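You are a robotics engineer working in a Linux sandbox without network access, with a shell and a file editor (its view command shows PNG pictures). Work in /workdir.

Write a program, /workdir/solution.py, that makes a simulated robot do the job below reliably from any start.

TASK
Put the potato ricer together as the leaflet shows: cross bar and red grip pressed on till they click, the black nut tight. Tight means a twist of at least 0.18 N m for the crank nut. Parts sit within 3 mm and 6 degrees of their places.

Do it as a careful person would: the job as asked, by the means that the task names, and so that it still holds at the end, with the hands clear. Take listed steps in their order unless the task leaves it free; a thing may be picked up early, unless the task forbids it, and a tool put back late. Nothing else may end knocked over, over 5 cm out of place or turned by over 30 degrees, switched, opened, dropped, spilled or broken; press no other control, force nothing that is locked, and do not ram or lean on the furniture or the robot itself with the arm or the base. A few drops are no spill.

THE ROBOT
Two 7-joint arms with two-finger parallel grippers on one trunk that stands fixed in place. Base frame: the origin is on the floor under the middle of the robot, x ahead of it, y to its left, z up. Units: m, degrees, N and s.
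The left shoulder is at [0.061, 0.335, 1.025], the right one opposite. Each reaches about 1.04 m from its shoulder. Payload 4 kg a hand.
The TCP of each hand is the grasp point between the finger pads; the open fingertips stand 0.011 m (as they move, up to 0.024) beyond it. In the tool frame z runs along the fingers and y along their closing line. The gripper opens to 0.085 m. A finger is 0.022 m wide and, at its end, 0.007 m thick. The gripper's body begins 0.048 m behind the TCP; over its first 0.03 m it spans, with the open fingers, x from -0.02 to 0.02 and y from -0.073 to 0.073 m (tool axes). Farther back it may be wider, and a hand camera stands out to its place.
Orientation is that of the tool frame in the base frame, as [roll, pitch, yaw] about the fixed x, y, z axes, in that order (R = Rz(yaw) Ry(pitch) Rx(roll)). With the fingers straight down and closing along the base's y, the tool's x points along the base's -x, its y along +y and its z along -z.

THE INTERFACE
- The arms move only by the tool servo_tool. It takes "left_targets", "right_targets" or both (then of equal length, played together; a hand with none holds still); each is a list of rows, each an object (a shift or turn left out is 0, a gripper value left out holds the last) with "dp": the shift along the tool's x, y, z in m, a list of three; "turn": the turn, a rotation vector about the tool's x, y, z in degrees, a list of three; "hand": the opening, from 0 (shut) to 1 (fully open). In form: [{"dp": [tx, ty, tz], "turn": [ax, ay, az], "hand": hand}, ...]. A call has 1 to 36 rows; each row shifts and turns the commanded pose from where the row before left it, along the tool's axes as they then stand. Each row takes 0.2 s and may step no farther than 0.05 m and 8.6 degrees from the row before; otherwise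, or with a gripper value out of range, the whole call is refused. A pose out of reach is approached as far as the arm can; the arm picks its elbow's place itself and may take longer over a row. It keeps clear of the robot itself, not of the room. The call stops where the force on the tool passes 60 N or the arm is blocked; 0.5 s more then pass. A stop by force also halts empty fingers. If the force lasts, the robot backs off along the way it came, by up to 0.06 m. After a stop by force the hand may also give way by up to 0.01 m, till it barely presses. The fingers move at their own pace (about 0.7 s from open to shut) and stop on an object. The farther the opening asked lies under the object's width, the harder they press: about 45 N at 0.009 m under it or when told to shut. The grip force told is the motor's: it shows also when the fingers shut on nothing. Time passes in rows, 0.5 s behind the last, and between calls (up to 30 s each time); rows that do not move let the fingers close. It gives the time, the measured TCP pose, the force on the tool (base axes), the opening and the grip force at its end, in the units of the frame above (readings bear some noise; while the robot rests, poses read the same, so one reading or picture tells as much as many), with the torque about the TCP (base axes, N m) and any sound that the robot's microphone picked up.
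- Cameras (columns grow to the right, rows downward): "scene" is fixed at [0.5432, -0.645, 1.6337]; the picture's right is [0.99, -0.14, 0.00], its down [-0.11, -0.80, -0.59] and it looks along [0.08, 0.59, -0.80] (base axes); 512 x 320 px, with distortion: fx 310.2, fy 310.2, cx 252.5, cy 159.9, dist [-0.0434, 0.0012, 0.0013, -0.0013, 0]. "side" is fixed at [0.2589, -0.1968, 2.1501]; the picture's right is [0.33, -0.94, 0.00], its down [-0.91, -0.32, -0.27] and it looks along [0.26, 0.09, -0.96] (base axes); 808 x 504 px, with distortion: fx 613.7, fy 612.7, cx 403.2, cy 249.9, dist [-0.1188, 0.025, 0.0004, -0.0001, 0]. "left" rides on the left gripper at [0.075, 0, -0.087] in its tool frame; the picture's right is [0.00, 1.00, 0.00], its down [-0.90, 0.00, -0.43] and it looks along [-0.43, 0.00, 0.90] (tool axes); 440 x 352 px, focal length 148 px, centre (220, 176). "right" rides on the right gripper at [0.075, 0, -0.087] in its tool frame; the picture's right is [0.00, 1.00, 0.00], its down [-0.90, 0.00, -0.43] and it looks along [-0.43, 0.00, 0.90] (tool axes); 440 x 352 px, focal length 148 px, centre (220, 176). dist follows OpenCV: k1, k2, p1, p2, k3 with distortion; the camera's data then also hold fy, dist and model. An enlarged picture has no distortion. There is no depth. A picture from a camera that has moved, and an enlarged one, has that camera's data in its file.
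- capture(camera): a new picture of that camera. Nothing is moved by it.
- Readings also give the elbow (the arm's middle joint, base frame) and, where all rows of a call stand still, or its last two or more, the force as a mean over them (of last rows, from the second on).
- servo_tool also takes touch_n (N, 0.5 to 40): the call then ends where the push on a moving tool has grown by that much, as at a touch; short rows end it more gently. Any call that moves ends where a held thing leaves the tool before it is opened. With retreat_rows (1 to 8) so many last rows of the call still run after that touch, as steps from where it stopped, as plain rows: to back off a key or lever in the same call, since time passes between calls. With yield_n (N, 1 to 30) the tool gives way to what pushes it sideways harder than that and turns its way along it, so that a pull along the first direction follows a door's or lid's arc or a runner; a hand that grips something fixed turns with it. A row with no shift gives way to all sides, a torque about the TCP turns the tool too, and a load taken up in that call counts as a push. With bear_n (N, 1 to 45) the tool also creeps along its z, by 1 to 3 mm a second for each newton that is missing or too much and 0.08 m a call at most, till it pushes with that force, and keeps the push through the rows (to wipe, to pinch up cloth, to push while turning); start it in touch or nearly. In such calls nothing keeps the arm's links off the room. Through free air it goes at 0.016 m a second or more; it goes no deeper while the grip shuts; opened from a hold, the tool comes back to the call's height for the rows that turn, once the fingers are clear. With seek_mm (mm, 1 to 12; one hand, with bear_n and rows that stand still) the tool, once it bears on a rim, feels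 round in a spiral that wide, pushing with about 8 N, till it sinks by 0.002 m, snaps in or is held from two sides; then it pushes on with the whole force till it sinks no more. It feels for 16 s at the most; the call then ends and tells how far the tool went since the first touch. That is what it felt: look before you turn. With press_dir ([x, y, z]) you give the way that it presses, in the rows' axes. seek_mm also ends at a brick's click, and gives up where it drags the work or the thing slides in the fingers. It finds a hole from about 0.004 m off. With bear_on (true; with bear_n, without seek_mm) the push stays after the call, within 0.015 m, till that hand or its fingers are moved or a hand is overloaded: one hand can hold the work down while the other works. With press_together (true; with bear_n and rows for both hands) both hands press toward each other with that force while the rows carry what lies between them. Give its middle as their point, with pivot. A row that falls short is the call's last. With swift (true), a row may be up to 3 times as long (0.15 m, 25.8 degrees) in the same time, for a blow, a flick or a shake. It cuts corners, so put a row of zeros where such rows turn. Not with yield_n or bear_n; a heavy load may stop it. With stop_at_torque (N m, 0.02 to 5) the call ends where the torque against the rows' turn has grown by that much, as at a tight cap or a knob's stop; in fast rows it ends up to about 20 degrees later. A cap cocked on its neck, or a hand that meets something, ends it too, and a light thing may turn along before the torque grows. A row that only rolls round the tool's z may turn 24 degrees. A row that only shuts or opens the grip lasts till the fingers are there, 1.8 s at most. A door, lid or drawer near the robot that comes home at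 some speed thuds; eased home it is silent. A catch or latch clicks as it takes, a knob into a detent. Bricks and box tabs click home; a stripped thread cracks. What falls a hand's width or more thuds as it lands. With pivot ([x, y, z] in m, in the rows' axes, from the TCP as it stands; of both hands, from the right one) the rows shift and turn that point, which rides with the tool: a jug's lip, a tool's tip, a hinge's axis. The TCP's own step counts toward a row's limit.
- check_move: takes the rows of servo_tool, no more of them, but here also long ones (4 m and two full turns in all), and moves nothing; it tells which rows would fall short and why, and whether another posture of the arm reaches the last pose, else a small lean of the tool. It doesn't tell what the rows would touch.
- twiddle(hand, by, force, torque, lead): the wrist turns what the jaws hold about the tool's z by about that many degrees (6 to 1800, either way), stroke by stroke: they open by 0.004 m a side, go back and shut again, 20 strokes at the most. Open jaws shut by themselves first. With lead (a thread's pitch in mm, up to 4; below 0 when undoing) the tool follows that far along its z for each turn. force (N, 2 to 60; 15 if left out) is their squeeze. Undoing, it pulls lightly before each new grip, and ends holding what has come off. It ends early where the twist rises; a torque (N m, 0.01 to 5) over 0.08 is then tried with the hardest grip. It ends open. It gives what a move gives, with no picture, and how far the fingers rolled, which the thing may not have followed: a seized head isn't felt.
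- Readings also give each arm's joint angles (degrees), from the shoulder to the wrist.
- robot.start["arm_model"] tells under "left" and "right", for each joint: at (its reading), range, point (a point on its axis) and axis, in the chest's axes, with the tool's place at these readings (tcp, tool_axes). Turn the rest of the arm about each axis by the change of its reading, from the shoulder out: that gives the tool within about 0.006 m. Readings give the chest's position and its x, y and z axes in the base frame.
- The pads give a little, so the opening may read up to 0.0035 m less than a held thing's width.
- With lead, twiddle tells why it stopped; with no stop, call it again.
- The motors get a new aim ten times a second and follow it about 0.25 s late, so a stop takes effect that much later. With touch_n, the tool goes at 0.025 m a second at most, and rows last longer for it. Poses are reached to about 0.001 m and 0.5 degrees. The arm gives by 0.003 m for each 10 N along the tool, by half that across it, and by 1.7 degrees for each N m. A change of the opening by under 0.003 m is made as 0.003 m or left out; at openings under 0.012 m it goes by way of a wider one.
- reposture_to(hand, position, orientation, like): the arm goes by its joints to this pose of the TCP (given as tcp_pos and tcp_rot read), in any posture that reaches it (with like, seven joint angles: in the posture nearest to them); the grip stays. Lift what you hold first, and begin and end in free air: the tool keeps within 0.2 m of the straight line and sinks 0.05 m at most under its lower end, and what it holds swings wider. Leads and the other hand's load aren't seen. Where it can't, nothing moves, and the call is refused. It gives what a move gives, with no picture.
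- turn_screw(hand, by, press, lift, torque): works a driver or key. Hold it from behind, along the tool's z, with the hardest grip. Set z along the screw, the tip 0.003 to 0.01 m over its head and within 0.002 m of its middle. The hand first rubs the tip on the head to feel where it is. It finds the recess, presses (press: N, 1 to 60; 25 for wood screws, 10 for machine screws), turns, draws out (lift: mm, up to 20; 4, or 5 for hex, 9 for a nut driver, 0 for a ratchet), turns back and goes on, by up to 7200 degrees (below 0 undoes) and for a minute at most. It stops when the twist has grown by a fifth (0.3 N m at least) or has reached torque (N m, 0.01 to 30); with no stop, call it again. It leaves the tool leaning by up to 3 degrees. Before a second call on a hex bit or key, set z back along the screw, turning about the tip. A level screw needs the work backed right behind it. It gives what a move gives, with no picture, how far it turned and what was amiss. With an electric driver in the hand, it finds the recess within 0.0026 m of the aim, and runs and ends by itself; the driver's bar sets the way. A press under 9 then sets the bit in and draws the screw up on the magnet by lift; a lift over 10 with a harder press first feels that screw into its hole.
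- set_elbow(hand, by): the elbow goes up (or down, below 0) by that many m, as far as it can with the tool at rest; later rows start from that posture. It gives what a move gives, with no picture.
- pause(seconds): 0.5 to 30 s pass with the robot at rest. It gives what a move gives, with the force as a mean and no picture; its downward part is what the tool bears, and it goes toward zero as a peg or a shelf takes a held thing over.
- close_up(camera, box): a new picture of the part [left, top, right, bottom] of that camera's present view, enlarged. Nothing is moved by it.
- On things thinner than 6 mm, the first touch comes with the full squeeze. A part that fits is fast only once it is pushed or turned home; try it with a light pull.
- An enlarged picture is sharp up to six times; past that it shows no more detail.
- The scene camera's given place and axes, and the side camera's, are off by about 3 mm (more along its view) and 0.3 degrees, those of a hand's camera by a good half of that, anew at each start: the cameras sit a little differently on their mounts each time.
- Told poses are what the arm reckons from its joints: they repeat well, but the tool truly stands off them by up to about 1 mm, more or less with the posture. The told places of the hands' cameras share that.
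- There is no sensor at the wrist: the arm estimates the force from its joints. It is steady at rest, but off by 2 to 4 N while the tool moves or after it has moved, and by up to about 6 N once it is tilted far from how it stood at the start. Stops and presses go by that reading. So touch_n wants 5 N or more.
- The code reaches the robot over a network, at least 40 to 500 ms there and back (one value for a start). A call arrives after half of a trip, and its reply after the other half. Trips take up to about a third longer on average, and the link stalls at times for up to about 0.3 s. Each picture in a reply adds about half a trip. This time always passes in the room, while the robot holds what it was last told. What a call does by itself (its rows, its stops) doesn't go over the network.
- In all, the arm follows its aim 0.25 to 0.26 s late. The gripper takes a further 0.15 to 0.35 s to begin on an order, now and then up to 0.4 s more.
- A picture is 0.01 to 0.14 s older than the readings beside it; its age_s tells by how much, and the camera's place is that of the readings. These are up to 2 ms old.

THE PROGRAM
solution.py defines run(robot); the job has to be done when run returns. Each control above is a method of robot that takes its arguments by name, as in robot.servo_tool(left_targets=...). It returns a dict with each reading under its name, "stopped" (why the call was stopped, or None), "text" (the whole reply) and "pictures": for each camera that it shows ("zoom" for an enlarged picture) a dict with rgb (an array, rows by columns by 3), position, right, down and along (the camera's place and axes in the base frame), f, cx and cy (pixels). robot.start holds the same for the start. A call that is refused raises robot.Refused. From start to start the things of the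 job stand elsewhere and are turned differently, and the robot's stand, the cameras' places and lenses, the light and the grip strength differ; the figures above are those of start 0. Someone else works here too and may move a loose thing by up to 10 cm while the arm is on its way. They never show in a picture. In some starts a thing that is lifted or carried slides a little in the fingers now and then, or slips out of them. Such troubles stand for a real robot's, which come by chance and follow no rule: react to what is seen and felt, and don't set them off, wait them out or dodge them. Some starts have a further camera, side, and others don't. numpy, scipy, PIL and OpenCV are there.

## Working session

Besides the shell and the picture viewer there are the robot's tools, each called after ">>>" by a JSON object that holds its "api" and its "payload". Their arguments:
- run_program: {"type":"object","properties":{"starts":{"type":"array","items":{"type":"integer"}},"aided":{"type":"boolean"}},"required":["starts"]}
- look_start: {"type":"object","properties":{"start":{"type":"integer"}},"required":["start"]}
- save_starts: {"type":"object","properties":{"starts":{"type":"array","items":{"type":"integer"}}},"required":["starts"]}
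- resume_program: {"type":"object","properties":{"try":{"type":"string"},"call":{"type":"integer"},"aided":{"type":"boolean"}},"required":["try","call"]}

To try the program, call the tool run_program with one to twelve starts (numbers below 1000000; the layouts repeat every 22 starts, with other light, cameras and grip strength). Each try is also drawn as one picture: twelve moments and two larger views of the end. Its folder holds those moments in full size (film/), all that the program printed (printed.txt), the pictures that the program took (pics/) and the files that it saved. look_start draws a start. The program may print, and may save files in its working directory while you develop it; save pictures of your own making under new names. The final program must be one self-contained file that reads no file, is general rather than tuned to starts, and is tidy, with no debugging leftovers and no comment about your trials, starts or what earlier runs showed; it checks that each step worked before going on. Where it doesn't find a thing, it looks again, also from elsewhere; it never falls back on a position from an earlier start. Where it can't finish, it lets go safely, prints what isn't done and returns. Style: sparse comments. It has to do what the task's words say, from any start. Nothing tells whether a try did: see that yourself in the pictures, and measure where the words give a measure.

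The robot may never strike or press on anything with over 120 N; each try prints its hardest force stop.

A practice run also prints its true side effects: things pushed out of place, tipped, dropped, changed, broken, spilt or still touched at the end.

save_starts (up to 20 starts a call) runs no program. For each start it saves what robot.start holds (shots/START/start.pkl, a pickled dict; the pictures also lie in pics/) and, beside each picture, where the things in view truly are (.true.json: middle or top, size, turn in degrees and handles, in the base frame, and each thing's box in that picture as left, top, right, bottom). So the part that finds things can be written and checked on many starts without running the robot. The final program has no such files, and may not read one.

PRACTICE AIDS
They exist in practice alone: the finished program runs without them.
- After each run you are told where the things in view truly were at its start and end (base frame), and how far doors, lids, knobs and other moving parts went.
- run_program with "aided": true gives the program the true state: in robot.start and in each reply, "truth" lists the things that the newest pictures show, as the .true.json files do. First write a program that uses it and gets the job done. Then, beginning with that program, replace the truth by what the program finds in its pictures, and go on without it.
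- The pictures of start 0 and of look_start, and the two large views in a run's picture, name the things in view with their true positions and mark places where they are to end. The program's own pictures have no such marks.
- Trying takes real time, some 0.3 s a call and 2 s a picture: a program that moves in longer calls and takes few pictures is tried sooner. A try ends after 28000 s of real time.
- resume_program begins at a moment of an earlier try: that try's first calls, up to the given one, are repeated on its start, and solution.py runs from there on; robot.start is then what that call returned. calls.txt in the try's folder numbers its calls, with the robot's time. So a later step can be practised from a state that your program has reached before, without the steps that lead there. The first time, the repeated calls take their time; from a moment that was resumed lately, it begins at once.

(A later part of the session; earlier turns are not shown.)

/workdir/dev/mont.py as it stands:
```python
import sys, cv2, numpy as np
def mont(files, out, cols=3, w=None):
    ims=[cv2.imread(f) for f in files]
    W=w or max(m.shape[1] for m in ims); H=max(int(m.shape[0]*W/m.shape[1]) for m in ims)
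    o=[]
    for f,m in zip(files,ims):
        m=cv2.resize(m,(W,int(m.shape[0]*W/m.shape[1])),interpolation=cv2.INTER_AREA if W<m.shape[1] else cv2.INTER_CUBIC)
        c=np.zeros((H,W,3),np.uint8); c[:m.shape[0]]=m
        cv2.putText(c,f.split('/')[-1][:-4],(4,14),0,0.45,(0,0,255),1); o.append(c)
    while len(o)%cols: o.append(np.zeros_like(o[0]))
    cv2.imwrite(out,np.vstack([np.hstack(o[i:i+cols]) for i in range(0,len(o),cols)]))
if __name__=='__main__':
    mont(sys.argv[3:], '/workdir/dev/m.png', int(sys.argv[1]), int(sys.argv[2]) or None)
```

View /workdir/dev/m.png

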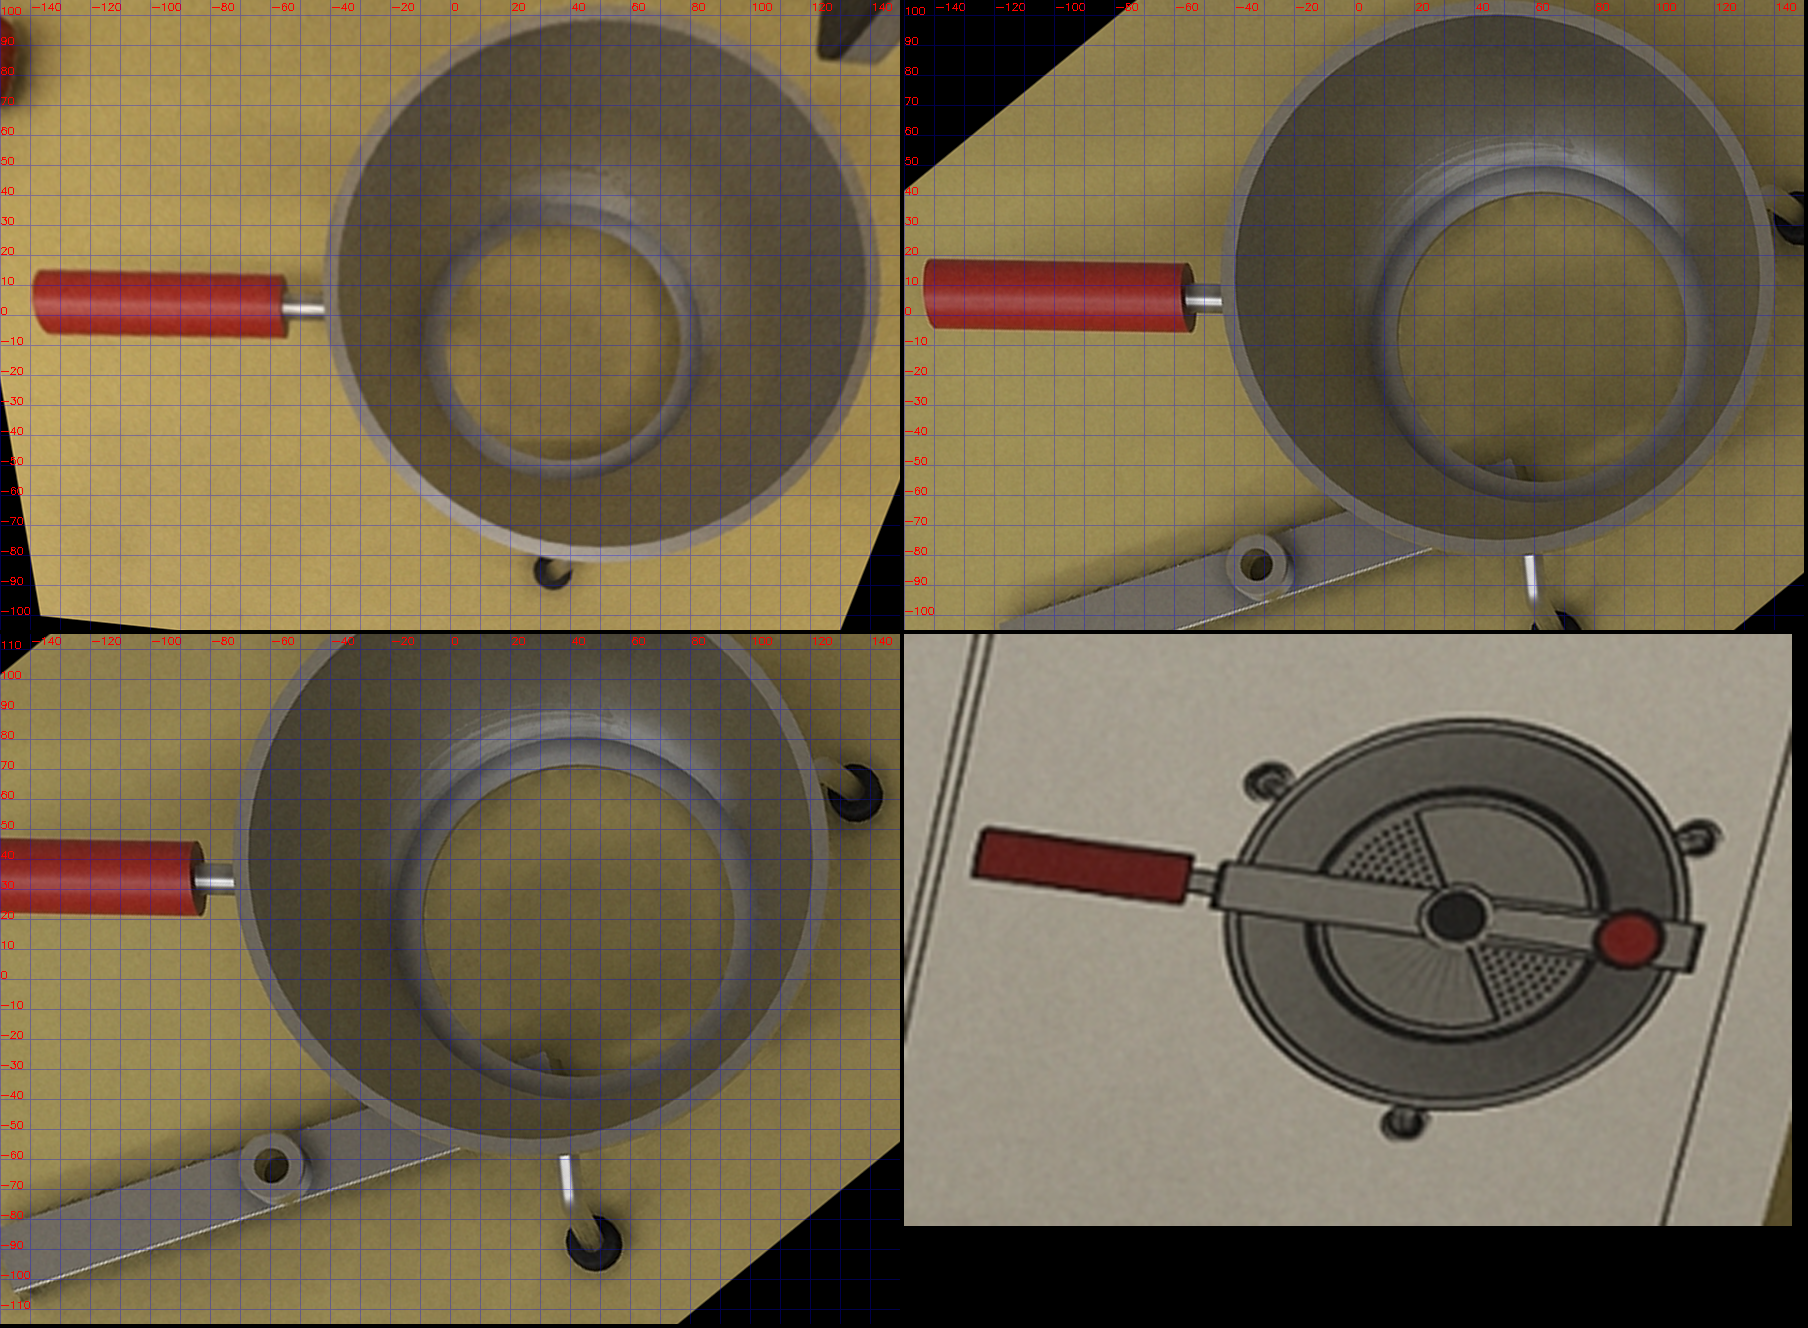

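```bash
cd /workdir
cat > dev/base1.py <<'E'
import numpy as np, cv2, pickle
from scipy.spatial.transform import Rotation as Rot
np.set_printoptions(precision=4, suppress=True, linewidth=170)
CAM_P = np.array([0.075, 0, -0.087]); Z = np.array([0, 0, 1.0]); TABLE = 0.74
def unit(a): return np.array([np.cos(np.radians(a)), np.sin(np.radians(a)), 0])
def wrap(a, period=360): return (a + period / 2) % period - period / 2
def frame(h, t=0.0, r=0.0):
    return Rot.from_euler('ZYX', [h, -t, 180 + r], degrees=True).as_matrix()
def angles(R, near):
    h, t, r = Rot.from_matrix(R).as_euler('ZYX', degrees=True)
    return np.array([near + wrap(h - near), -t, wrap(r - 180)])
def project(c, P):
    d = np.asarray(P, float) - c['position']
    z = d @ c['along']
    return np.stack([c['cx'] + c['f'] * (d @ c['right']) / z, c['cy'] + c['f'] * (d @ c['down']) / z], -1)
def truth(r):
    T = {t['name'].split()[-1]: t for t in r['truth']}
    if 'bowl' in T:
        b = T['bowl']; b['axis'] = np.array(b['centre']) + 0.0497 * unit(b['yaw']) + 0.0083 * unit(b['yaw'] + 90)
    return T
class Arm:
    def __init__(s, robot, name):
        s.robot, s.name = robot, name
        s.take(robot.start)
        sh = np.array([0.06, 0.335 if name == 'left' else -0.335])
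        az = np.degrees(np.arctan2(s.p[1] - sh[1], s.p[0] - sh[0]))
        s.aim_p, s.aim_a = s.p.copy(), angles(s.R, az)
    def take(s, r):
        s.r = r
        s.p = np.array(r[s.name + '_tcp_pos'], float)
        s.R = Rot.from_euler('xyz', r[s.name + '_tcp_rot'], degrees=True).as_matrix()
        s.f = np.array(r[s.name + '_wrist_force']); s.t = np.array(r[s.name + '_ft_torque'])
        s.gap = r[s.name + '_finger_gap']; s.q = r.get(s.name + '_joint angles'); s.gf = r[s.name + '_gripper_force']
        return r
    def sync(s):
        s.aim_p, s.aim_a = s.p.copy(), angles(s.R, s.aim_a[0])
    def st(s, tag=''):
        extra = [l for l in s.r['text'].split('\n') if not l.startswith(('left', 'right', 'chest', 'time_s'))]
        print(tag, s.name[0], s.r['time_s'], s.p, angles(s.R, s.aim_a[0]).round(1), 'f', s.f, 'tq', s.t, 'gap', s.gap, s.gf, ' | '.join(extra)[:330].replace('the force on the tool changed by as much as was asked; the commanded pose now lies on the row\'s line, as far along as the tool got', 'touch'))
    def rows(s, p, a, step=0.04, turn=8.0, hand=None):
        n = int(max(1, np.ceil(np.linalg.norm(p - s.aim_p) / step), np.ceil(np.linalg.norm(a - s.aim_a) / turn)))
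        out = []
        for i in range(n):
            R0, R1 = frame(*(s.aim_a + (a - s.aim_a) * i / n)), frame(*(s.aim_a + (a - s.aim_a) * (i + 1) / n))
            row = {'dp': (R0.T @ (p - s.aim_p) / n).tolist(), 'turn': Rot.from_matrix(R0.T @ R1).as_rotvec(degrees=True).tolist()}
            if hand is not None: row['hand'] = float(hand)
            out.append(row)
        return out
    def play(s, rows, **kw):
        for i in range(0, len(rows), 36):
            r = s.take(s.robot.servo_tool(**{s.name + '_targets': rows[i:i + 36]}, **kw))
            if r['stopped']: break
        if r['stopped'] or set(kw) - {'touch_n'}: s.sync()
        return r
    def go(s, p=None, h=None, t=None, r=None, hand=None, step=0.04, turn=8.0, **kw):
        p = s.aim_p if p is None else np.array(p, float)
        a = np.array([o if v is None else v for v, o in zip((h, t, r), s.aim_a)], float)
        rows = s.rows(p, a, step, turn, hand)
        s.aim_p, s.aim_a = p.copy(), a
        r = s.play(rows, **kw)
        if r['stopped'] and 'touch_n' not in kw or (not r['stopped'] and np.linalg.norm(s.p - p) > 0.003): s.st(f'!! go {p}')
        return r
    def by(s, d, **kw): return s.go(s.aim_p + d, **kw)
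    def jaws(s, gap): s.play([{'hand': float(np.clip(gap / 0.085, 0, 1))}])
    def cam(s):
        return dict(position=s.p + s.R @ CAM_P, right=s.R @ [0, 1, 0], down=s.R @ [-0.9032, 0, -0.4292], along=s.R @ [-0.4292, 0, 0.9032], f=148.2, cx=220., cy=176.)
    def zoom(s, P, radius):
        c = s.cam(); u = project(c, P); h = max(30, c['f'] * radius / ((np.array(P) - c['position']) @ c['along']))
        h = min(h, 175); w = h * 1.25
        x = np.clip(u[0], w, 440 - w); y = np.clip(u[1], h, 352 - h)
        s.zr = s.robot.close_up(camera=s.name, box=[float(x - w), float(y - h), float(x + w), float(y + h)])
        return s.zr['pictures']['zoom']
    def tell(s, *names):
        T = truth(s.zr)
        for n in names: print('   T', n, T[n].get('axis', T[n]['centre']), T[n]['yaw'], T[n]['tilt'], T[n]['foot_top_z']) if n in T else print('   T', n, 'unseen')
def at(xy, z): return np.array([xy[0], xy[1], z])
E
cat > dev/e4.py <<'E'
def run(robot):
    L, R = Arm(robot, 'left'), Arm(robot, 'right')
    T = truth(robot.start); B = T['bowl']['axis']; by = T['bowl']['yaw']
    L.go([0.45, 0.36, 1.0], h=-20)
    d = T['disc']['centre']
    R.go(at(d, 0.9), h=0, t=0, r=0, hand=0.4); R.go(at(d, 0.7695)); R.jaws(0); R.st('disc held'); R.zoom(at(d, 0.745), 0.06)
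    R.go(at(d, 0.9)); R.go(at(B, 0.9), h=20); R.zoom(at(B, 0.844), 0.1); R.tell('disc', 'bowl')
    R.go(at(B, 0.83)); R.go(at(B, 0.78), step=0.004, touch_n=6); R.st('disc down'); R.zoom(at(B, 0.78), 0.07); R.tell('disc', 'bowl')
    R.jaws(0.035); R.st('open'); R.go(at(B, 0.93)); R.zoom(at(B, 0.78), 0.07); R.tell('disc', 'bowl')
    D = truth(R.zr)['disc']['centre']
    d = T['paddle']['centre']; turn = wrap(by - T['paddle']['yaw'], 180)
    R.go(at(d, 0.89), h=0); R.go(at(d, 0.811)); R.jaws(0); R.st('paddle held'); R.zoom(at(d, 0.76), 0.06)
    R.go(at(d, 0.88)); R.go([0.64, -0.18, 0.94]); R.go(at(D, 0.94), h=turn); R.zoom(at(D, 0.87), 0.06); R.tell('paddle', 'disc')
    R.go(at(D, 0.88)); R.zoom(at(D, 0.81), 0.03); R.tell('paddle')
    R.go(at(D, 0.83), step=0.003, touch_n=8); R.st('paddle down'); R.zoom(at(D, 0.79), 0.06); R.tell('paddle', 'disc', 'bowl')
E
cat dev/base1.py dev/e4.py > solution.py
cat > dev/z.sh <<'E'
#!/bin/bash
cd /workdir; python3 dev/mont.py ${1:-4} ${2:-0} $(ls -d runs/* | tail -1)/pics/*zoom.png
E
chmod +x dev/z.sh
```

```text
(no output)
```

>>> {"api": "run_program", "payload": {"starts": [7], "aided": true}}

```text
start 7: the program ran to its end; ended at 39 s after 26 calls; force stops 0; side effects: ricer paddle is still touched; picture: runs/007_start7/film.png
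truly, at the start (base frame, m): ricer bowl middle [0.618, 0.072, 0.792], turned -91.0 degrees; sieve disc middle [0.619, -0.456, 0.751], turned 154.0 degrees; pressing paddle middle [0.752, -0.241, 0.794], turned 75.0 degrees; coil spring middle [0.632, -0.183, 0.76], turned 121.0 degrees; crank arm middle [0.746, 0.302, 0.754], turned 69.0 degrees; cross bar middle [0.598, 0.271, 0.752], turned -98.0 degrees; crank nut middle [0.78, -0.055, 0.749], turned 131.0 degrees; crank grip middle [0.535, 0.296, 0.753], turned 128.0 degrees
truly, at the end (base frame, m): ricer bowl middle [0.618, 0.072, 0.792], turned -91.0 degrees; sieve disc middle [0.626, 0.022, 0.781], turned 174.0 degrees; pressing paddle middle [0.627, 0.022, 0.828], turned 92.0 degrees; coil spring middle [0.632, -0.183, 0.76], turned 121.0 degrees; crank arm middle [0.746, 0.302, 0.754], turned 69.0 degrees; cross bar middle [0.598, 0.271, 0.752], turned -98.0 degrees; crank nut middle [0.78, -0.055, 0.749], turned 131.0 degrees; crank grip middle [0.535, 0.296, 0.753], turned 128.0 degrees; potato ricer leaflet middle [0.99, 0.005, 0.873], turned -104.0 degrees
disc held r 12.7 [ 0.6185 -0.4558  0.7694] [-0.2 -0.1  0.1] f [ 0.  -1.8  1.2] tq [ 0.15  0.06 -0.16] gap 0.0139 36.8 
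   T disc [0.626, 0.022, 0.882] 174.0 0 [0.87, 0.894]
   T bowl [0.6254 0.0222 0.792 ] -91.0 0 [0.74, 0.844]
disc down r 21.5 [0.6258 0.022  0.7996] [20.  -0.1 -0.1] f [ 1.5 -1.5  2.2] tq [ 0.22  0.26 -0.09] gap 0.0139 36.9 stopped in row 11 (right hand): touch
   T disc [0.626, 0.022, 0.782] 174.0 0 [0.77, 0.793]
   T bowl [0.6254 0.0222 0.792 ] -91.0 0 [0.74, 0.844]
open r 23.1 [0.6259 0.022  0.7995] [20.  -0.1 -0.1] f [ 1.6 -1.3  2.1] tq [ 0.17  0.26 -0.1 ] gap 0.0347 0.2 
   T disc [0.626, 0.022, 0.781] 174.0 0 [0.77, 0.793]
   T bowl [0.6254 0.0222 0.792 ] -91.0 0 [0.74, 0.844]
paddle held r 29.3 [ 0.752  -0.2413  0.8104] [ 0.  -0.2  0.2] f [ 0.3 -1.1  1.6] tq [ 0.36 -0.06 -0.1 ] gap 0.0099 36.9 
   T paddle [0.627, 0.021, 0.922] 92.0 1 [0.866, 0.977]
   T disc [0.626, 0.022, 0.781] 174.0 0 [0.77, 0.793]
   T paddle [0.627, 0.022, 0.863] 92.0 1 [0.807, 0.918]
paddle down r 38.9 [0.6263 0.022  0.8451] [13.9  0.1 -0.1] f [ 0.1 -1.   1.5] tq [ 0.06 -0.19 -0.09] gap 0.0096 37.1 stopped in row 15 (right hand): touch
   T paddle [0.627, 0.022, 0.828] 92.0 1 [0.772, 0.883]
   T disc [0.626, 0.022, 0.781] 174.0 0 [0.77, 0.793]
   T bowl [0.6254 0.0222 0.792 ] -91.0 0 [0.74, 0.844]
```

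```bash
cd /workdir; dev/z.sh; head -8 $(ls -d runs/* | tail -1)/printed.txt; tail -1 $(ls -d runs/* | tail -1)/calls.txt
```

```text
disc held r 12.7 [ 0.6185 -0.4558  0.7694] [-0.2 -0.1  0.1] f [ 0.  -1.8  1.2] tq [ 0.15  0.06 -0.16] gap 0.0139 36.8 
   T disc [0.626, 0.022, 0.882] 174.0 0 [0.87, 0.894]
   T bowl [0.6254 0.0222 0.792 ] -91.0 0 [0.74, 0.844]
disc down r 21.5 [0.6258 0.022  0.7996] [20.  -0.1 -0.1] f [ 1.5 -1.5  2.2] tq [ 0.22  0.26 -0.09] gap 0.0139 36.9 stopped in row 11 (right hand): touch
   T disc [0.626, 0.022, 0.782] 174.0 0 [0.77, 0.793]
   T bowl [0.6254 0.0222 0.792 ] -91.0 0 [0.74, 0.844]
open r 23.1 [0.6259 0.022  0.7995] [20.  -0.1 -0.1] f [ 1.6 -1.3  2.1] tq [ 0.17  0.26 -0.1 ] gap 0.0347 0.2 
   T disc [0.626, 0.022, 0.781] 174.0 0 [0.77, 0.793]
26 39.0 s close_up
```

View /workdir/dev/m.png

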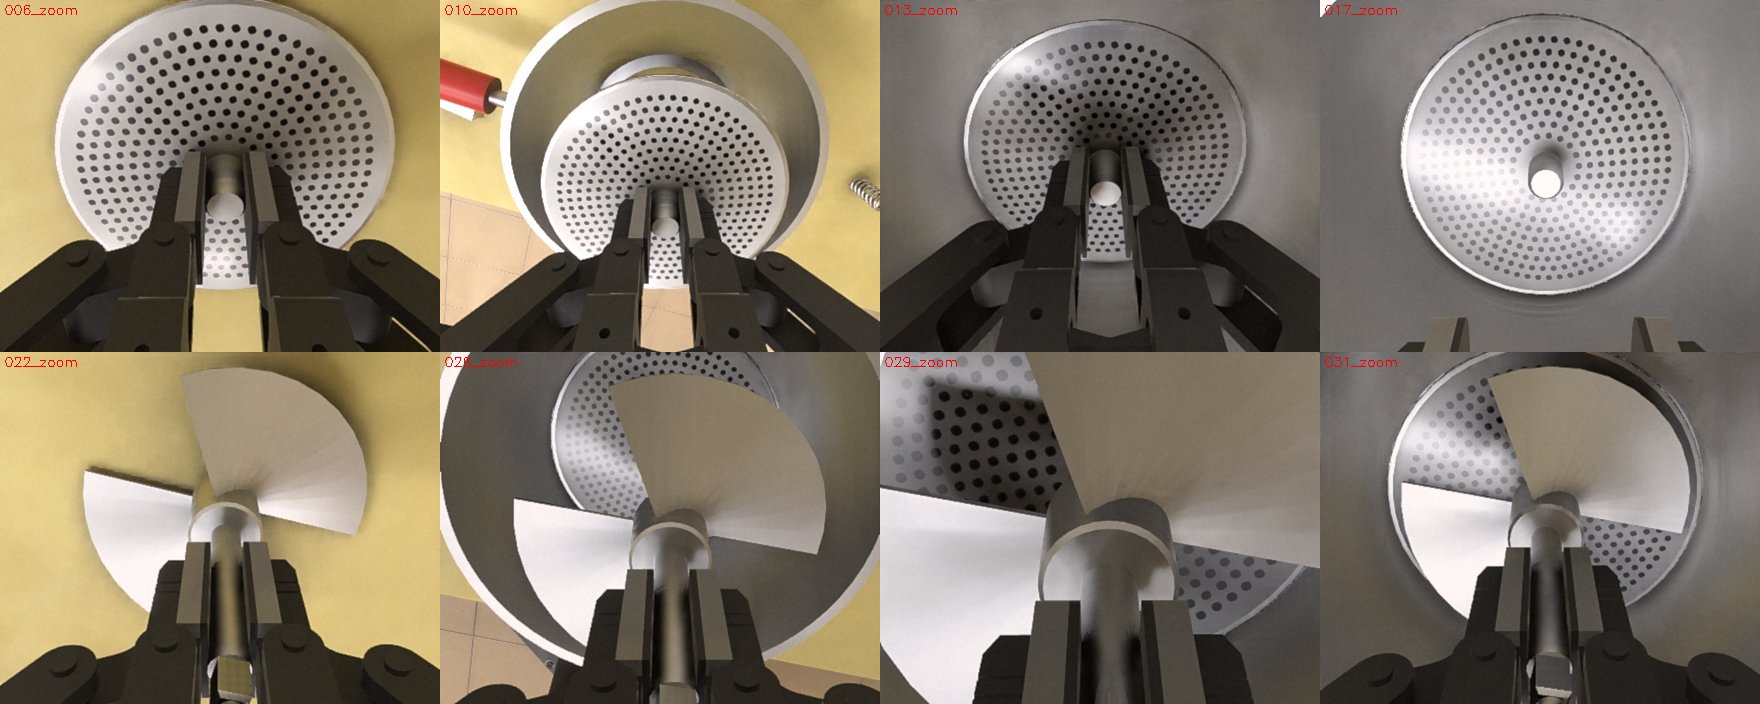

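```bash
cd /workdir
cat > dev/e5.py <<'E'
def run(robot):
    L, R = Arm(robot, 'left'), Arm(robot, 'right')
    B = np.array([0.626, 0.022]); by = -91
    R.jaws(0.035); R.go(at(B, 0.93)); R.zoom(at(B, 0.83), 0.06); R.zoom(at(B, 0.87), 0.015); R.tell('paddle', 'disc')
    D = truth(R.zr)['paddle']['centre']
    d = [0.632, -0.183]
    R.go(at(d, 0.93), h=0); R.go(at(d, 0.785)); R.jaws(0.012); R.st('spring held'); R.zoom(at(d, 0.76), 0.03); R.tell('spring')
    R.go(at(d, 0.94)); R.go(at(D, 0.94)); R.zoom(at(D, 0.89), 0.03); R.tell('spring', 'paddle')
    R.go(at(D, 0.835), step=0.004, touch_n=6); R.st('spring down'); R.zoom(at(D, 0.82), 0.03); R.tell('spring', 'paddle')
    R.jaws(0.035); R.go(at(B, 0.93)); R.zoom(at(B, 0.84), 0.04); R.tell('spring', 'paddle')
    D = truth(R.zr)['paddle']['centre']
    R.go([0.5, -0.3, 0.98])
    d = [0.598, 0.271]
    L.go(at(d, 0.93), h=82, hand=0.5); L.go(at(d, 0.769)); L.jaws(0); L.st('bar held'); L.zoom(at(d, 0.76), 0.06); L.tell('bar')
    L.go([0.598, 0.33, 0.77]); L.go([0.598, 0.33, 0.93]); L.go(at(D, 0.93), h=by + 180); L.zoom(at(D, 0.89), 0.04); L.tell('bar', 'paddle')
    L.go(at(D, 0.85), step=0.003, touch_n=6); L.st('bar down'); L.zoom(at(D, 0.86), 0.04); L.tell('bar', 'paddle', 'spring', 'bowl')
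    for i in range(2):
        L.play([{}] * 5, bear_n=15 + 20 * i); L.st('bear'); L.zoom(at(D, 0.86), 0.1); L.tell('bar', 'paddle', 'spring', 'bowl')
E
cat dev/base1.py dev/e5.py > solution.py
```

```text
(no output)
```

>>> {"api": "resume_program", "payload": {"try": "007_start7", "call": 26, "aided": true}}

```text
start 7: the program ran to its end; ended at 83 s after 31 calls; force stops 0; side effects: ricer bridge is still touched; picture: runs/008_start7/film.png
truly, at the start (base frame, m): ricer bowl middle [0.618, 0.072, 0.792], turned -91.0 degrees; sieve disc middle [0.619, -0.456, 0.751], turned 154.0 degrees; pressing paddle middle [0.752, -0.241, 0.794], turned 75.0 degrees; coil spring middle [0.632, -0.183, 0.76], turned 121.0 degrees; crank arm middle [0.746, 0.302, 0.754], turned 69.0 degrees; cross bar middle [0.598, 0.271, 0.752], turned -98.0 degrees; crank nut middle [0.78, -0.055, 0.749], turned 131.0 degrees; crank grip middle [0.535, 0.296, 0.753], turned 128.0 degrees
truly, at the end (base frame, m): ricer bowl middle [0.618, 0.072, 0.792], turned -91.0 degrees; sieve disc middle [0.626, 0.022, 0.781], turned 174.0 degrees; pressing paddle middle [0.626, 0.022, 0.827], turned 92.0 degrees; coil spring middle [0.626, 0.022, 0.821], turned 112.0 degrees; crank arm middle [0.746, 0.302, 0.754], turned 69.0 degrees; cross bar middle [0.626, 0.021, 0.845], turned -91.0 degrees; crank nut middle [0.78, -0.055, 0.749], turned 131.0 degrees; crank grip middle [0.535, 0.296, 0.753], turned 128.0 degrees; potato ricer leaflet middle [0.99, 0.005, 0.873], turned -104.0 degrees
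   T paddle [0.626, 0.022, 0.827] 92.0 0 [0.773, 0.882]
   T disc [0.626, 0.022, 0.781] 174.0 0 [0.77, 0.793]
spring held r 47.0 [ 0.6315 -0.1832  0.7848] [0.  0.1 0.2] f [ 1.3 -0.2  0.5] tq [-0.05  0.16 -0.04] gap 0.017 21.6 
   T spring [0.632, -0.183, 0.761] 121.0 0 [0.74, 0.781]
   T spring [0.626, 0.022, 0.915] 113.0 0 [0.895, 0.936]
   T paddle [0.626, 0.022, 0.827] 92.0 0 [0.773, 0.882]
spring down r 56.5 [0.6258 0.0217 0.8455] [ 0.  -0.   0.1] f [ 0.7 -0.5  1.7] tq [-0.17  0.21  0.19] gap 0.0167 19.8 stopped in row 27 (right hand): touch
   T spring [0.626, 0.022, 0.822] 112.0 0 [0.801, 0.842]
   T paddle [0.626, 0.022, 0.827] 92.0 0 [0.773, 0.882]
   T spring [0.626, 0.022, 0.821] 112.0 0 [0.801, 0.842]
   T paddle [0.626, 0.022, 0.827] 92.0 0 [0.773, 0.882]
bar held l 68.6 [0.5983 0.2712 0.7687] [82.  -0.3  0. ] f [-1.5 -0.6  0.1] tq [ 0.01 -0.17 -0.02] gap 0.022 36.5 
   T bar [0.598, 0.271, 0.752] -98.0 0 [0.74, 0.764]
   T bar [0.625, 0.022, 0.912] -91.0 0 [0.9, 0.924]
   T paddle [0.626, 0.022, 0.827] 92.0 0 [0.773, 0.882]
bar down l 79.4 [0.6259 0.0215 0.8632] [88.9 -0.2  0. ] f [-1.8 -0.7  1.8] tq [-0.11 -0.16 -0.01] gap 0.022 37.0 stopped in row 25 (left hand): touch
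   T bar [0.625, 0.021, 0.846] -91.0 0 [0.834, 0.858]
   T paddle [0.626, 0.022, 0.827] 92.0 0 [0.773, 0.882]
   T spring [0.626, 0.022, 0.822] 112.0 0 [0.801, 0.842]
   T bowl [0.6254 0.0222 0.792 ] -91.0 0 [0.74, 0.844]
bear l 81.2 [0.6266 0.0212 0.8632] [88.9 -0.3 -0.2] f [-4.1  1.7 14.6] tq [-0.03  0.04  0.  ] gap 0.022 36.6 
   T bar [0.626, 0.021, 0.846] -91.0 0 [0.834, 0.858]
   T paddle [0.626, 0.022, 0.827] 92.0 0 [0.773, 0.882]
   T spring [0.626, 0.022, 0.821] 112.0 0 [0.801, 0.842]
   T bowl [0.6254 0.0222 0.792 ] -91.0 0 [0.74, 0.844]
bear l 83.0 [0.626  0.0198 0.8513] [88.9 -0.6 -0.5] f [-11.    3.   24.4] tq [ 0.07 -0.21  0.18] gap 0.0217 36.9 heard: snap
   T bar [0.626, 0.021, 0.845] -91.0 0 [0.833, 0.857]
   T paddle [0.626, 0.022, 0.827] 92.0 0 [0.773, 0.882]
   T spring [0.626, 0.022, 0.821] 112.0 0 [0.801, 0.842]
   T bowl [0.6254 0.0222 0.792 ] -91.0 0 [0.74, 0.844]
```

```bash
cd /workdir; dev/z.sh; ls runs | tail -1; head -12 $(ls -d runs/* | tail -1)/printed.txt; tail -1 $(ls -d runs/* | tail -1)/calls.txt
```

```text
008_start7
   T paddle [0.626, 0.022, 0.827] 92.0 0 [0.773, 0.882]
   T disc [0.626, 0.022, 0.781] 174.0 0 [0.77, 0.793]
spring held r 47.0 [ 0.6315 -0.1832  0.7848] [0.  0.1 0.2] f [ 1.3 -0.2  0.5] tq [-0.05  0.16 -0.04] gap 0.017 21.6 
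   T spring [0.632, -0.183, 0.761] 121.0 0 [0.74, 0.781]
   T spring [0.626, 0.022, 0.915] 113.0 0 [0.895, 0.936]
   T paddle [0.626, 0.022, 0.827] 92.0 0 [0.773, 0.882]
spring down r 56.5 [0.6258 0.0217 0.8455] [ 0.  -0.   0.1] f [ 0.7 -0.5  1.7] tq [-0.17  0.21  0.19] gap 0.0167 19.8 stopped in row 27 (right hand): touch
   T spring [0.626, 0.022, 0.822] 112.0 0 [0.801, 0.842]
   T paddle [0.626, 0.022, 0.827] 92.0 0 [0.773, 0.882]
   T spring [0.626, 0.022, 0.821] 112.0 0 [0.801, 0.842]
   T paddle [0.626, 0.022, 0.827] 92.0 0 [0.773, 0.882]
bar held l 68.6 [0.5983 0.2712 0.7687] [82.  -0.3  0. ] f [-1.5 -0.6  0.1] tq [ 0.01 -0.17 -0.02] gap 0.022 36.5 
57 83.1 s close_up
```

View /workdir/dev/m.png

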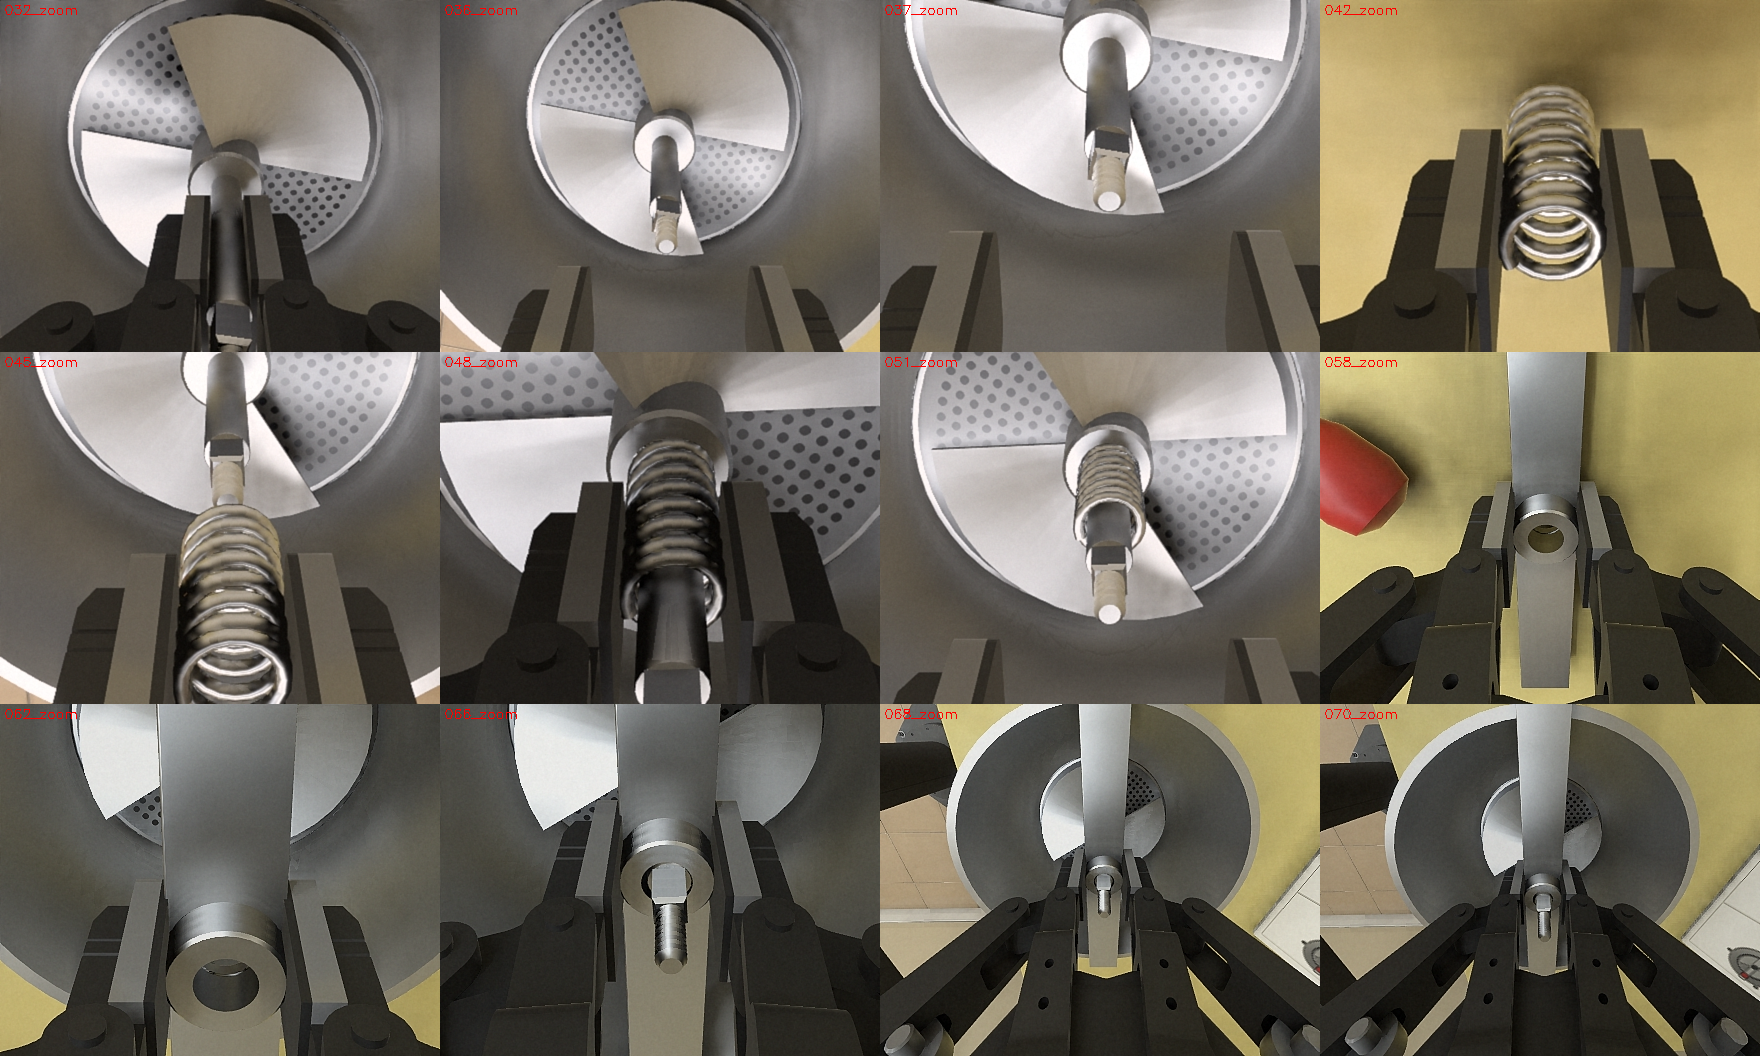

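```bash
cd /workdir
cat > dev/e6.py <<'E'
def run(robot):
    L, R = Arm(robot, 'left'), Arm(robot, 'right')
    B = np.array([0.626, 0.022]); by = -91
    L.jaws(0.04); L.go(at(B, 0.93), h=89, t=0, r=0); L.zoom(at(B, 0.865), 0.02); L.tell('bar', 'paddle')
    d = np.array([0.746, 0.302, 0]) - 0.034 * unit(69)
    L.go(at(d, 0.88), h=69); L.go(at(d, 0.7665)); L.jaws(0); L.st('arm held'); L.zoom(at(d, 0.75), 0.03); L.tell('arm')
    L.go(at(d, 0.86)); L.go([0.66, 0.2, 0.93]); L.go(at(B, 0.92), h=-88); L.zoom(at(B, 0.89), 0.02); L.tell('arm', 'paddle')
    L.go(at(B, 0.88), step=0.002, touch_n=6); L.st('arm down'); L.zoom(at(B, 0.87), 0.02); L.tell('arm', 'paddle', 'bar')
    L.play([{}] * 5, bear_n=10); L.st('bear'); L.zoom(at(B, 0.87), 0.02); L.tell('arm', 'paddle', 'bar')
    L.jaws(0.04); L.go(at(B, 0.93), t=0, r=0); L.zoom(at(B, 0.87), 0.05); L.tell('arm', 'paddle', 'bar')
    L.go([0.5, 0.33, 0.98], h=0)
    d = np.array([0.78, -0.055])
    R.go(at(d, 0.93), h=21, t=20, hand=0.6); R.go(at(d, 0.77) - 0.005 * unit(21)); R.jaws(0); R.st('nut held'); R.zoom(at(d, 0.75), 0.03); R.tell('nut')
    R.by([0, 0, 0.01]); R.go([0.7, -0.2, 0.78]); R.by([0, 0, -0.015], step=0.003, touch_n=5); R.jaws(0.05); R.go([0.7, -0.2, 0.82], t=0); R.zoom([0.7, -0.2, 0.75], 0.03); R.tell('nut')
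    d = truth(R.zr)['nut']['centre']
    R.go(at(d, 0.82)); R.go(at(d, 0.768)); R.jaws(0); R.st('nut held'); R.go(at(d, 0.93)); R.go(at(B, 0.92)); R.zoom(at(B, 0.89), 0.03); R.tell('nut', 'paddle')
    R.go(at(B, 0.89), step=0.002, touch_n=6); R.st('nut down'); R.zoom(at(B, 0.88), 0.03); R.tell('nut', 'paddle', 'arm')
E
cat dev/base1.py dev/e6.py > solution.py
```

```text
(no output)
```

>>> {"api": "resume_program", "payload": {"try": "008_start7", "call": 57, "aided": true}}

```text
start 7: the program ran to its end; ended at 134 s after 37 calls; force stops 0; side effects: ricer nut is still touched; picture: runs/009_start7/film.png
truly, at the start (base frame, m): ricer bowl middle [0.618, 0.072, 0.792], turned -91.0 degrees; sieve disc middle [0.619, -0.456, 0.751], turned 154.0 degrees; pressing paddle middle [0.752, -0.241, 0.794], turned 75.0 degrees; coil spring middle [0.632, -0.183, 0.76], turned 121.0 degrees; crank arm middle [0.746, 0.302, 0.754], turned 69.0 degrees; cross bar middle [0.598, 0.271, 0.752], turned -98.0 degrees; crank nut middle [0.78, -0.055, 0.749], turned 131.0 degrees; crank grip middle [0.535, 0.296, 0.753], turned 128.0 degrees
truly, at the end (base frame, m): ricer bowl middle [0.617, 0.066, 0.792], turned -93.0 degrees; sieve disc middle [0.623, 0.016, 0.781], turned 172.0 degrees; pressing paddle middle [0.622, 0.017, 0.827], turned 92.0 degrees; coil spring middle [0.623, 0.016, 0.821], turned 120.0 degrees; crank arm middle [0.644, -0.005, 0.8], turned -107.0 degrees; cross bar middle [0.623, 0.016, 0.845], turned -93.0 degrees; crank nut middle [0.626, 0.022, 0.891], turned 129.0 degrees; crank grip middle [0.535, 0.296, 0.753], turned 128.0 degrees; potato ricer leaflet middle [0.99, 0.005, 0.873], turned -104.0 degrees
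 0.9] tq [ 0.01 -0.18  0.01] gap 0.0403 0.0 
arm held l 92.5 [0.735  0.2698 0.765 ] [68.9  0.1 -0.1] f [-3.5  0.2 17.7] tq [-0.47  0.11  0.05] gap 0.022 36.9 
   T arm [0.747, 0.302, 0.754] 70.0 0 [0.74, 0.768]
!! go [0.7338 0.2703 0.86  ] l 94.6 [0.733  0.2716 0.8443] [69.   0.3  0.6] f [-1.9 -0.1 -0.9] tq [-0.04 -0.32  0.03] gap 0.022 36.2 
!! go [0.66 0.2  0.93] l 96.0 [0.6594 0.2002 0.9144] [69.1  0.5  0.8] f [-1.6 -0.6 -0.7] tq [ 0.09 -0.18  0.04] gap 0.022 36.8 
!! go [0.626 0.022 0.92 ] l 100.6 [0.6292 0.0252 0.9055] [-87.9  -0.9  -0.1] f [1.3 3.8 1.9] tq [-0.05 -0.15  0.05] gap 0.022 36.6 
   T arm [0.631, -0.01, 0.892] -87.0 3 [0.876, 0.909]
   T paddle [0.622, 0.015, 0.831] 90.0 5 [0.77, 0.891]
arm down l 102.7 [0.6315 0.0283 0.8961] [-88.   -1.1   0. ] f [ 0.1  1.5 -0.3] tq [ 0.07 -0.2   0.13] gap 0.022 36.7 stopped in row 6 (left hand): touch
   T arm [0.633, -0.007, 0.883] -86.0 3 [0.867, 0.9]
   T paddle [0.622, 0.016, 0.828] 89.0 1 [0.771, 0.884]
   T bar [0.623, 0.016, 0.845] -93.0 0 [0.833, 0.857]
bear l 104.5 [0.6318 0.0283 0.8942] [-87.9  -0.8   0.3] f [0.  2.2 9.2] tq [ 0.11 -0.1  -0.04] gap 0.022 36.8 
   T arm [0.634, -0.007, 0.882] -86.0 3 [0.866, 0.898]
   T paddle [0.623, 0.016, 0.827] 89.0 1 [0.772, 0.883]
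   T bar [0.623, 0.016, 0.845] -93.0 0 [0.833, 0.857]
!! go [0.626 0.022 0.93 ] l 107.2 [0.624  0.0192 0.9235] [-87.8  -0.1  -0.4] f [-1.7 -0.4 -0.7] tq [-0.03 -0.16  0.14] gap 0.0409 0.0 
   T arm [0.644, -0.005, 0.8] -107.0 18 [0.774, 0.827]
   T paddle [0.622, 0.017, 0.827] 92.0 0 [0.773, 0.882]
   T bar [0.623, 0.016, 0.845] -93.0 0 [0.833, 0.857]
!! go [0.5  0.33 0.98] l 110.2 [0.4977 0.3279 0.9744] [ 0.2 -0.6  0.1] f [-1.2 -0.5 -0.4] tq [ 0.05 -0.3  -0.03] gap 0.0409 0.0 
nut held r 116.2 [ 0.776  -0.0573  0.7692] [21.  20.1  0. ] f [ 0.  -1.1  0.3] tq [ 0.11  0.14 -0.03] gap 0.0291 37.0 
   T nut [0.78, -0.056, 0.749] 131.0 0 [0.74, 0.758]
   T nut [0.705, -0.199, 0.749] 131.0 0 [0.74, 0.758]
nut held r 127.1 [ 0.7041 -0.1996  0.768 ] [21.   0.2 -0.2] f [ 1.9 -0.9  0.9] tq [0.07 0.5  0.14] gap 0.0291 36.6 
   T nut [0.625, 0.022, 0.902] 129.0 0 [0.893, 0.911]
   T paddle [0.622, 0.017, 0.827] 92.0 0 [0.773, 0.882]
nut down r 133.4 [0.6252 0.0217 0.908 ] [21.   0.2  0. ] f [-0.6 -1.4  1.3] tq [0.25 0.09 0.  ] gap 0.0291 36.9 stopped in row 10 (right hand): touch
   T nut [0.626, 0.022, 0.891] 129.0 0 [0.882, 0.9]
   T paddle [0.622, 0.017, 0.827] 92.0 0 [0.773, 0.882]
   T arm [0.644, -0.005, 0.8] -107.0 18 [0.774, 0.827]
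```

```bash
cd /workdir; dev/z.sh 4 400; ls runs | tail -1; head -8 $(ls -d runs/* | tail -1)/printed.txt; tail -1 $(ls -d runs/* | tail -1)/calls.txt
```

```text
009_start7
!! go [0.626 0.022 0.93 ] l 86.0 [0.6261 0.0229 0.9133] [89.2  0.5  0.5] f [-2.4 -1.   0.5] tq [ 0.   -0.32 -0.07] gap 0.0403 0.0 
   T bar [0.626, 0.021, 0.845] -91.0 0 [0.833, 0.857]
   T paddle [0.626, 0.022, 0.827] 92.0 0 [0.773, 0.882]
!! go [0.7338 0.2703 0.88  ] l 88.9 [0.7329 0.2695 0.8654] [69.1  0.6  0.6] f [-1.2 -0.3  0.9] tq [ 0.01 -0.18  0.01] gap 0.0403 0.0 
arm held l 92.5 [0.735  0.2698 0.765 ] [68.9  0.1 -0.1] f [-3.5  0.2 17.7] tq [-0.47  0.11  0.05] gap 0.022 36.9 
   T arm [0.747, 0.302, 0.754] 70.0 0 [0.74, 0.768]
!! go [0.7338 0.2703 0.86  ] l 94.6 [0.733  0.2716 0.8443] [69.   0.3  0.6] f [-1.9 -0.1 -0.9] tq [-0.04 -0.32  0.03] gap 0.022 36.2 
!! go [0.66 0.2  0.93] l 96.0 [0.6594 0.2002 0.9144] [69.1  0.5  0.8] f [-1.6 -0.6 -0.7] tq [ 0.09 -0.18  0.04] gap 0.022 36.8 
94 133.5 s close_up
```

View /workdir/dev/m.png

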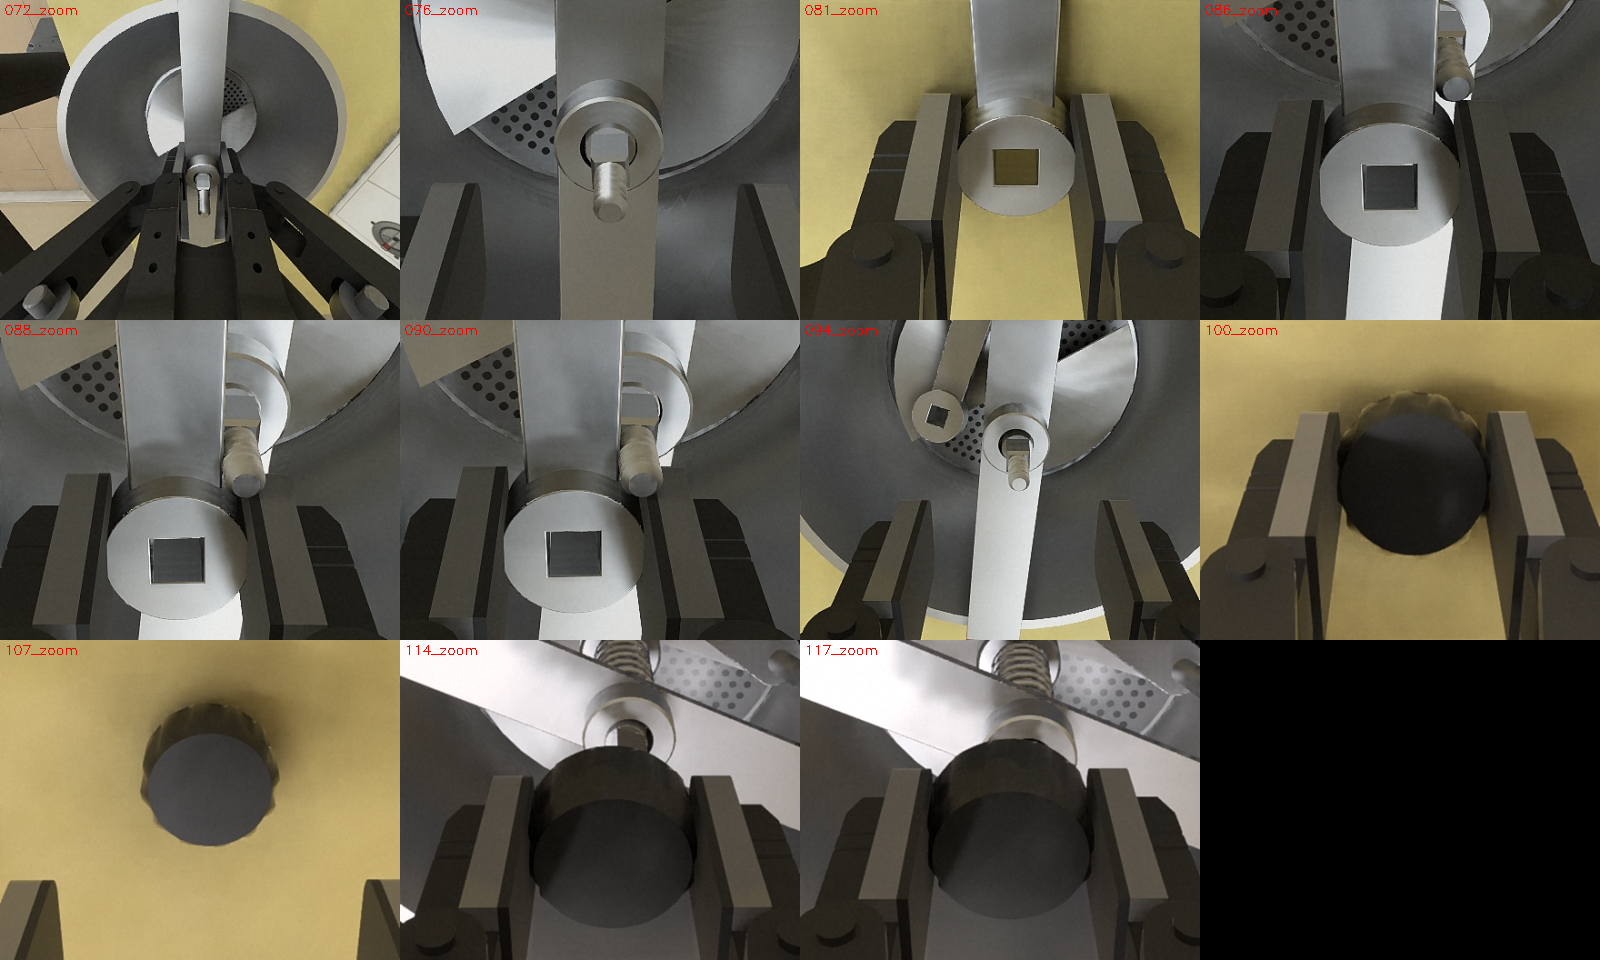

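```bash
cd /workdir
python3 - <<'E'
s=open('dev/base1.py').read()
s=s.replace("""        if r['stopped'] and 'touch_n' not in kw or""","""        if not r['stopped'] and not kw and s.f[2] < 6 and (np.linalg.norm(s.p - p) > 0.0015 or np.abs(angles(s.R, a[0]) - a).max() > 0.5):
            s.sync(); rows = s.rows(p, a); s.aim_p, s.aim_a = p.copy(), a; r = s.play(rows)
        if r['stopped'] and 'touch_n' not in kw or""")
open('dev/base1.py','w').write(s)
E
cat dev/base1.py dev/e6.py > solution.py
```

```text
(no output)
```

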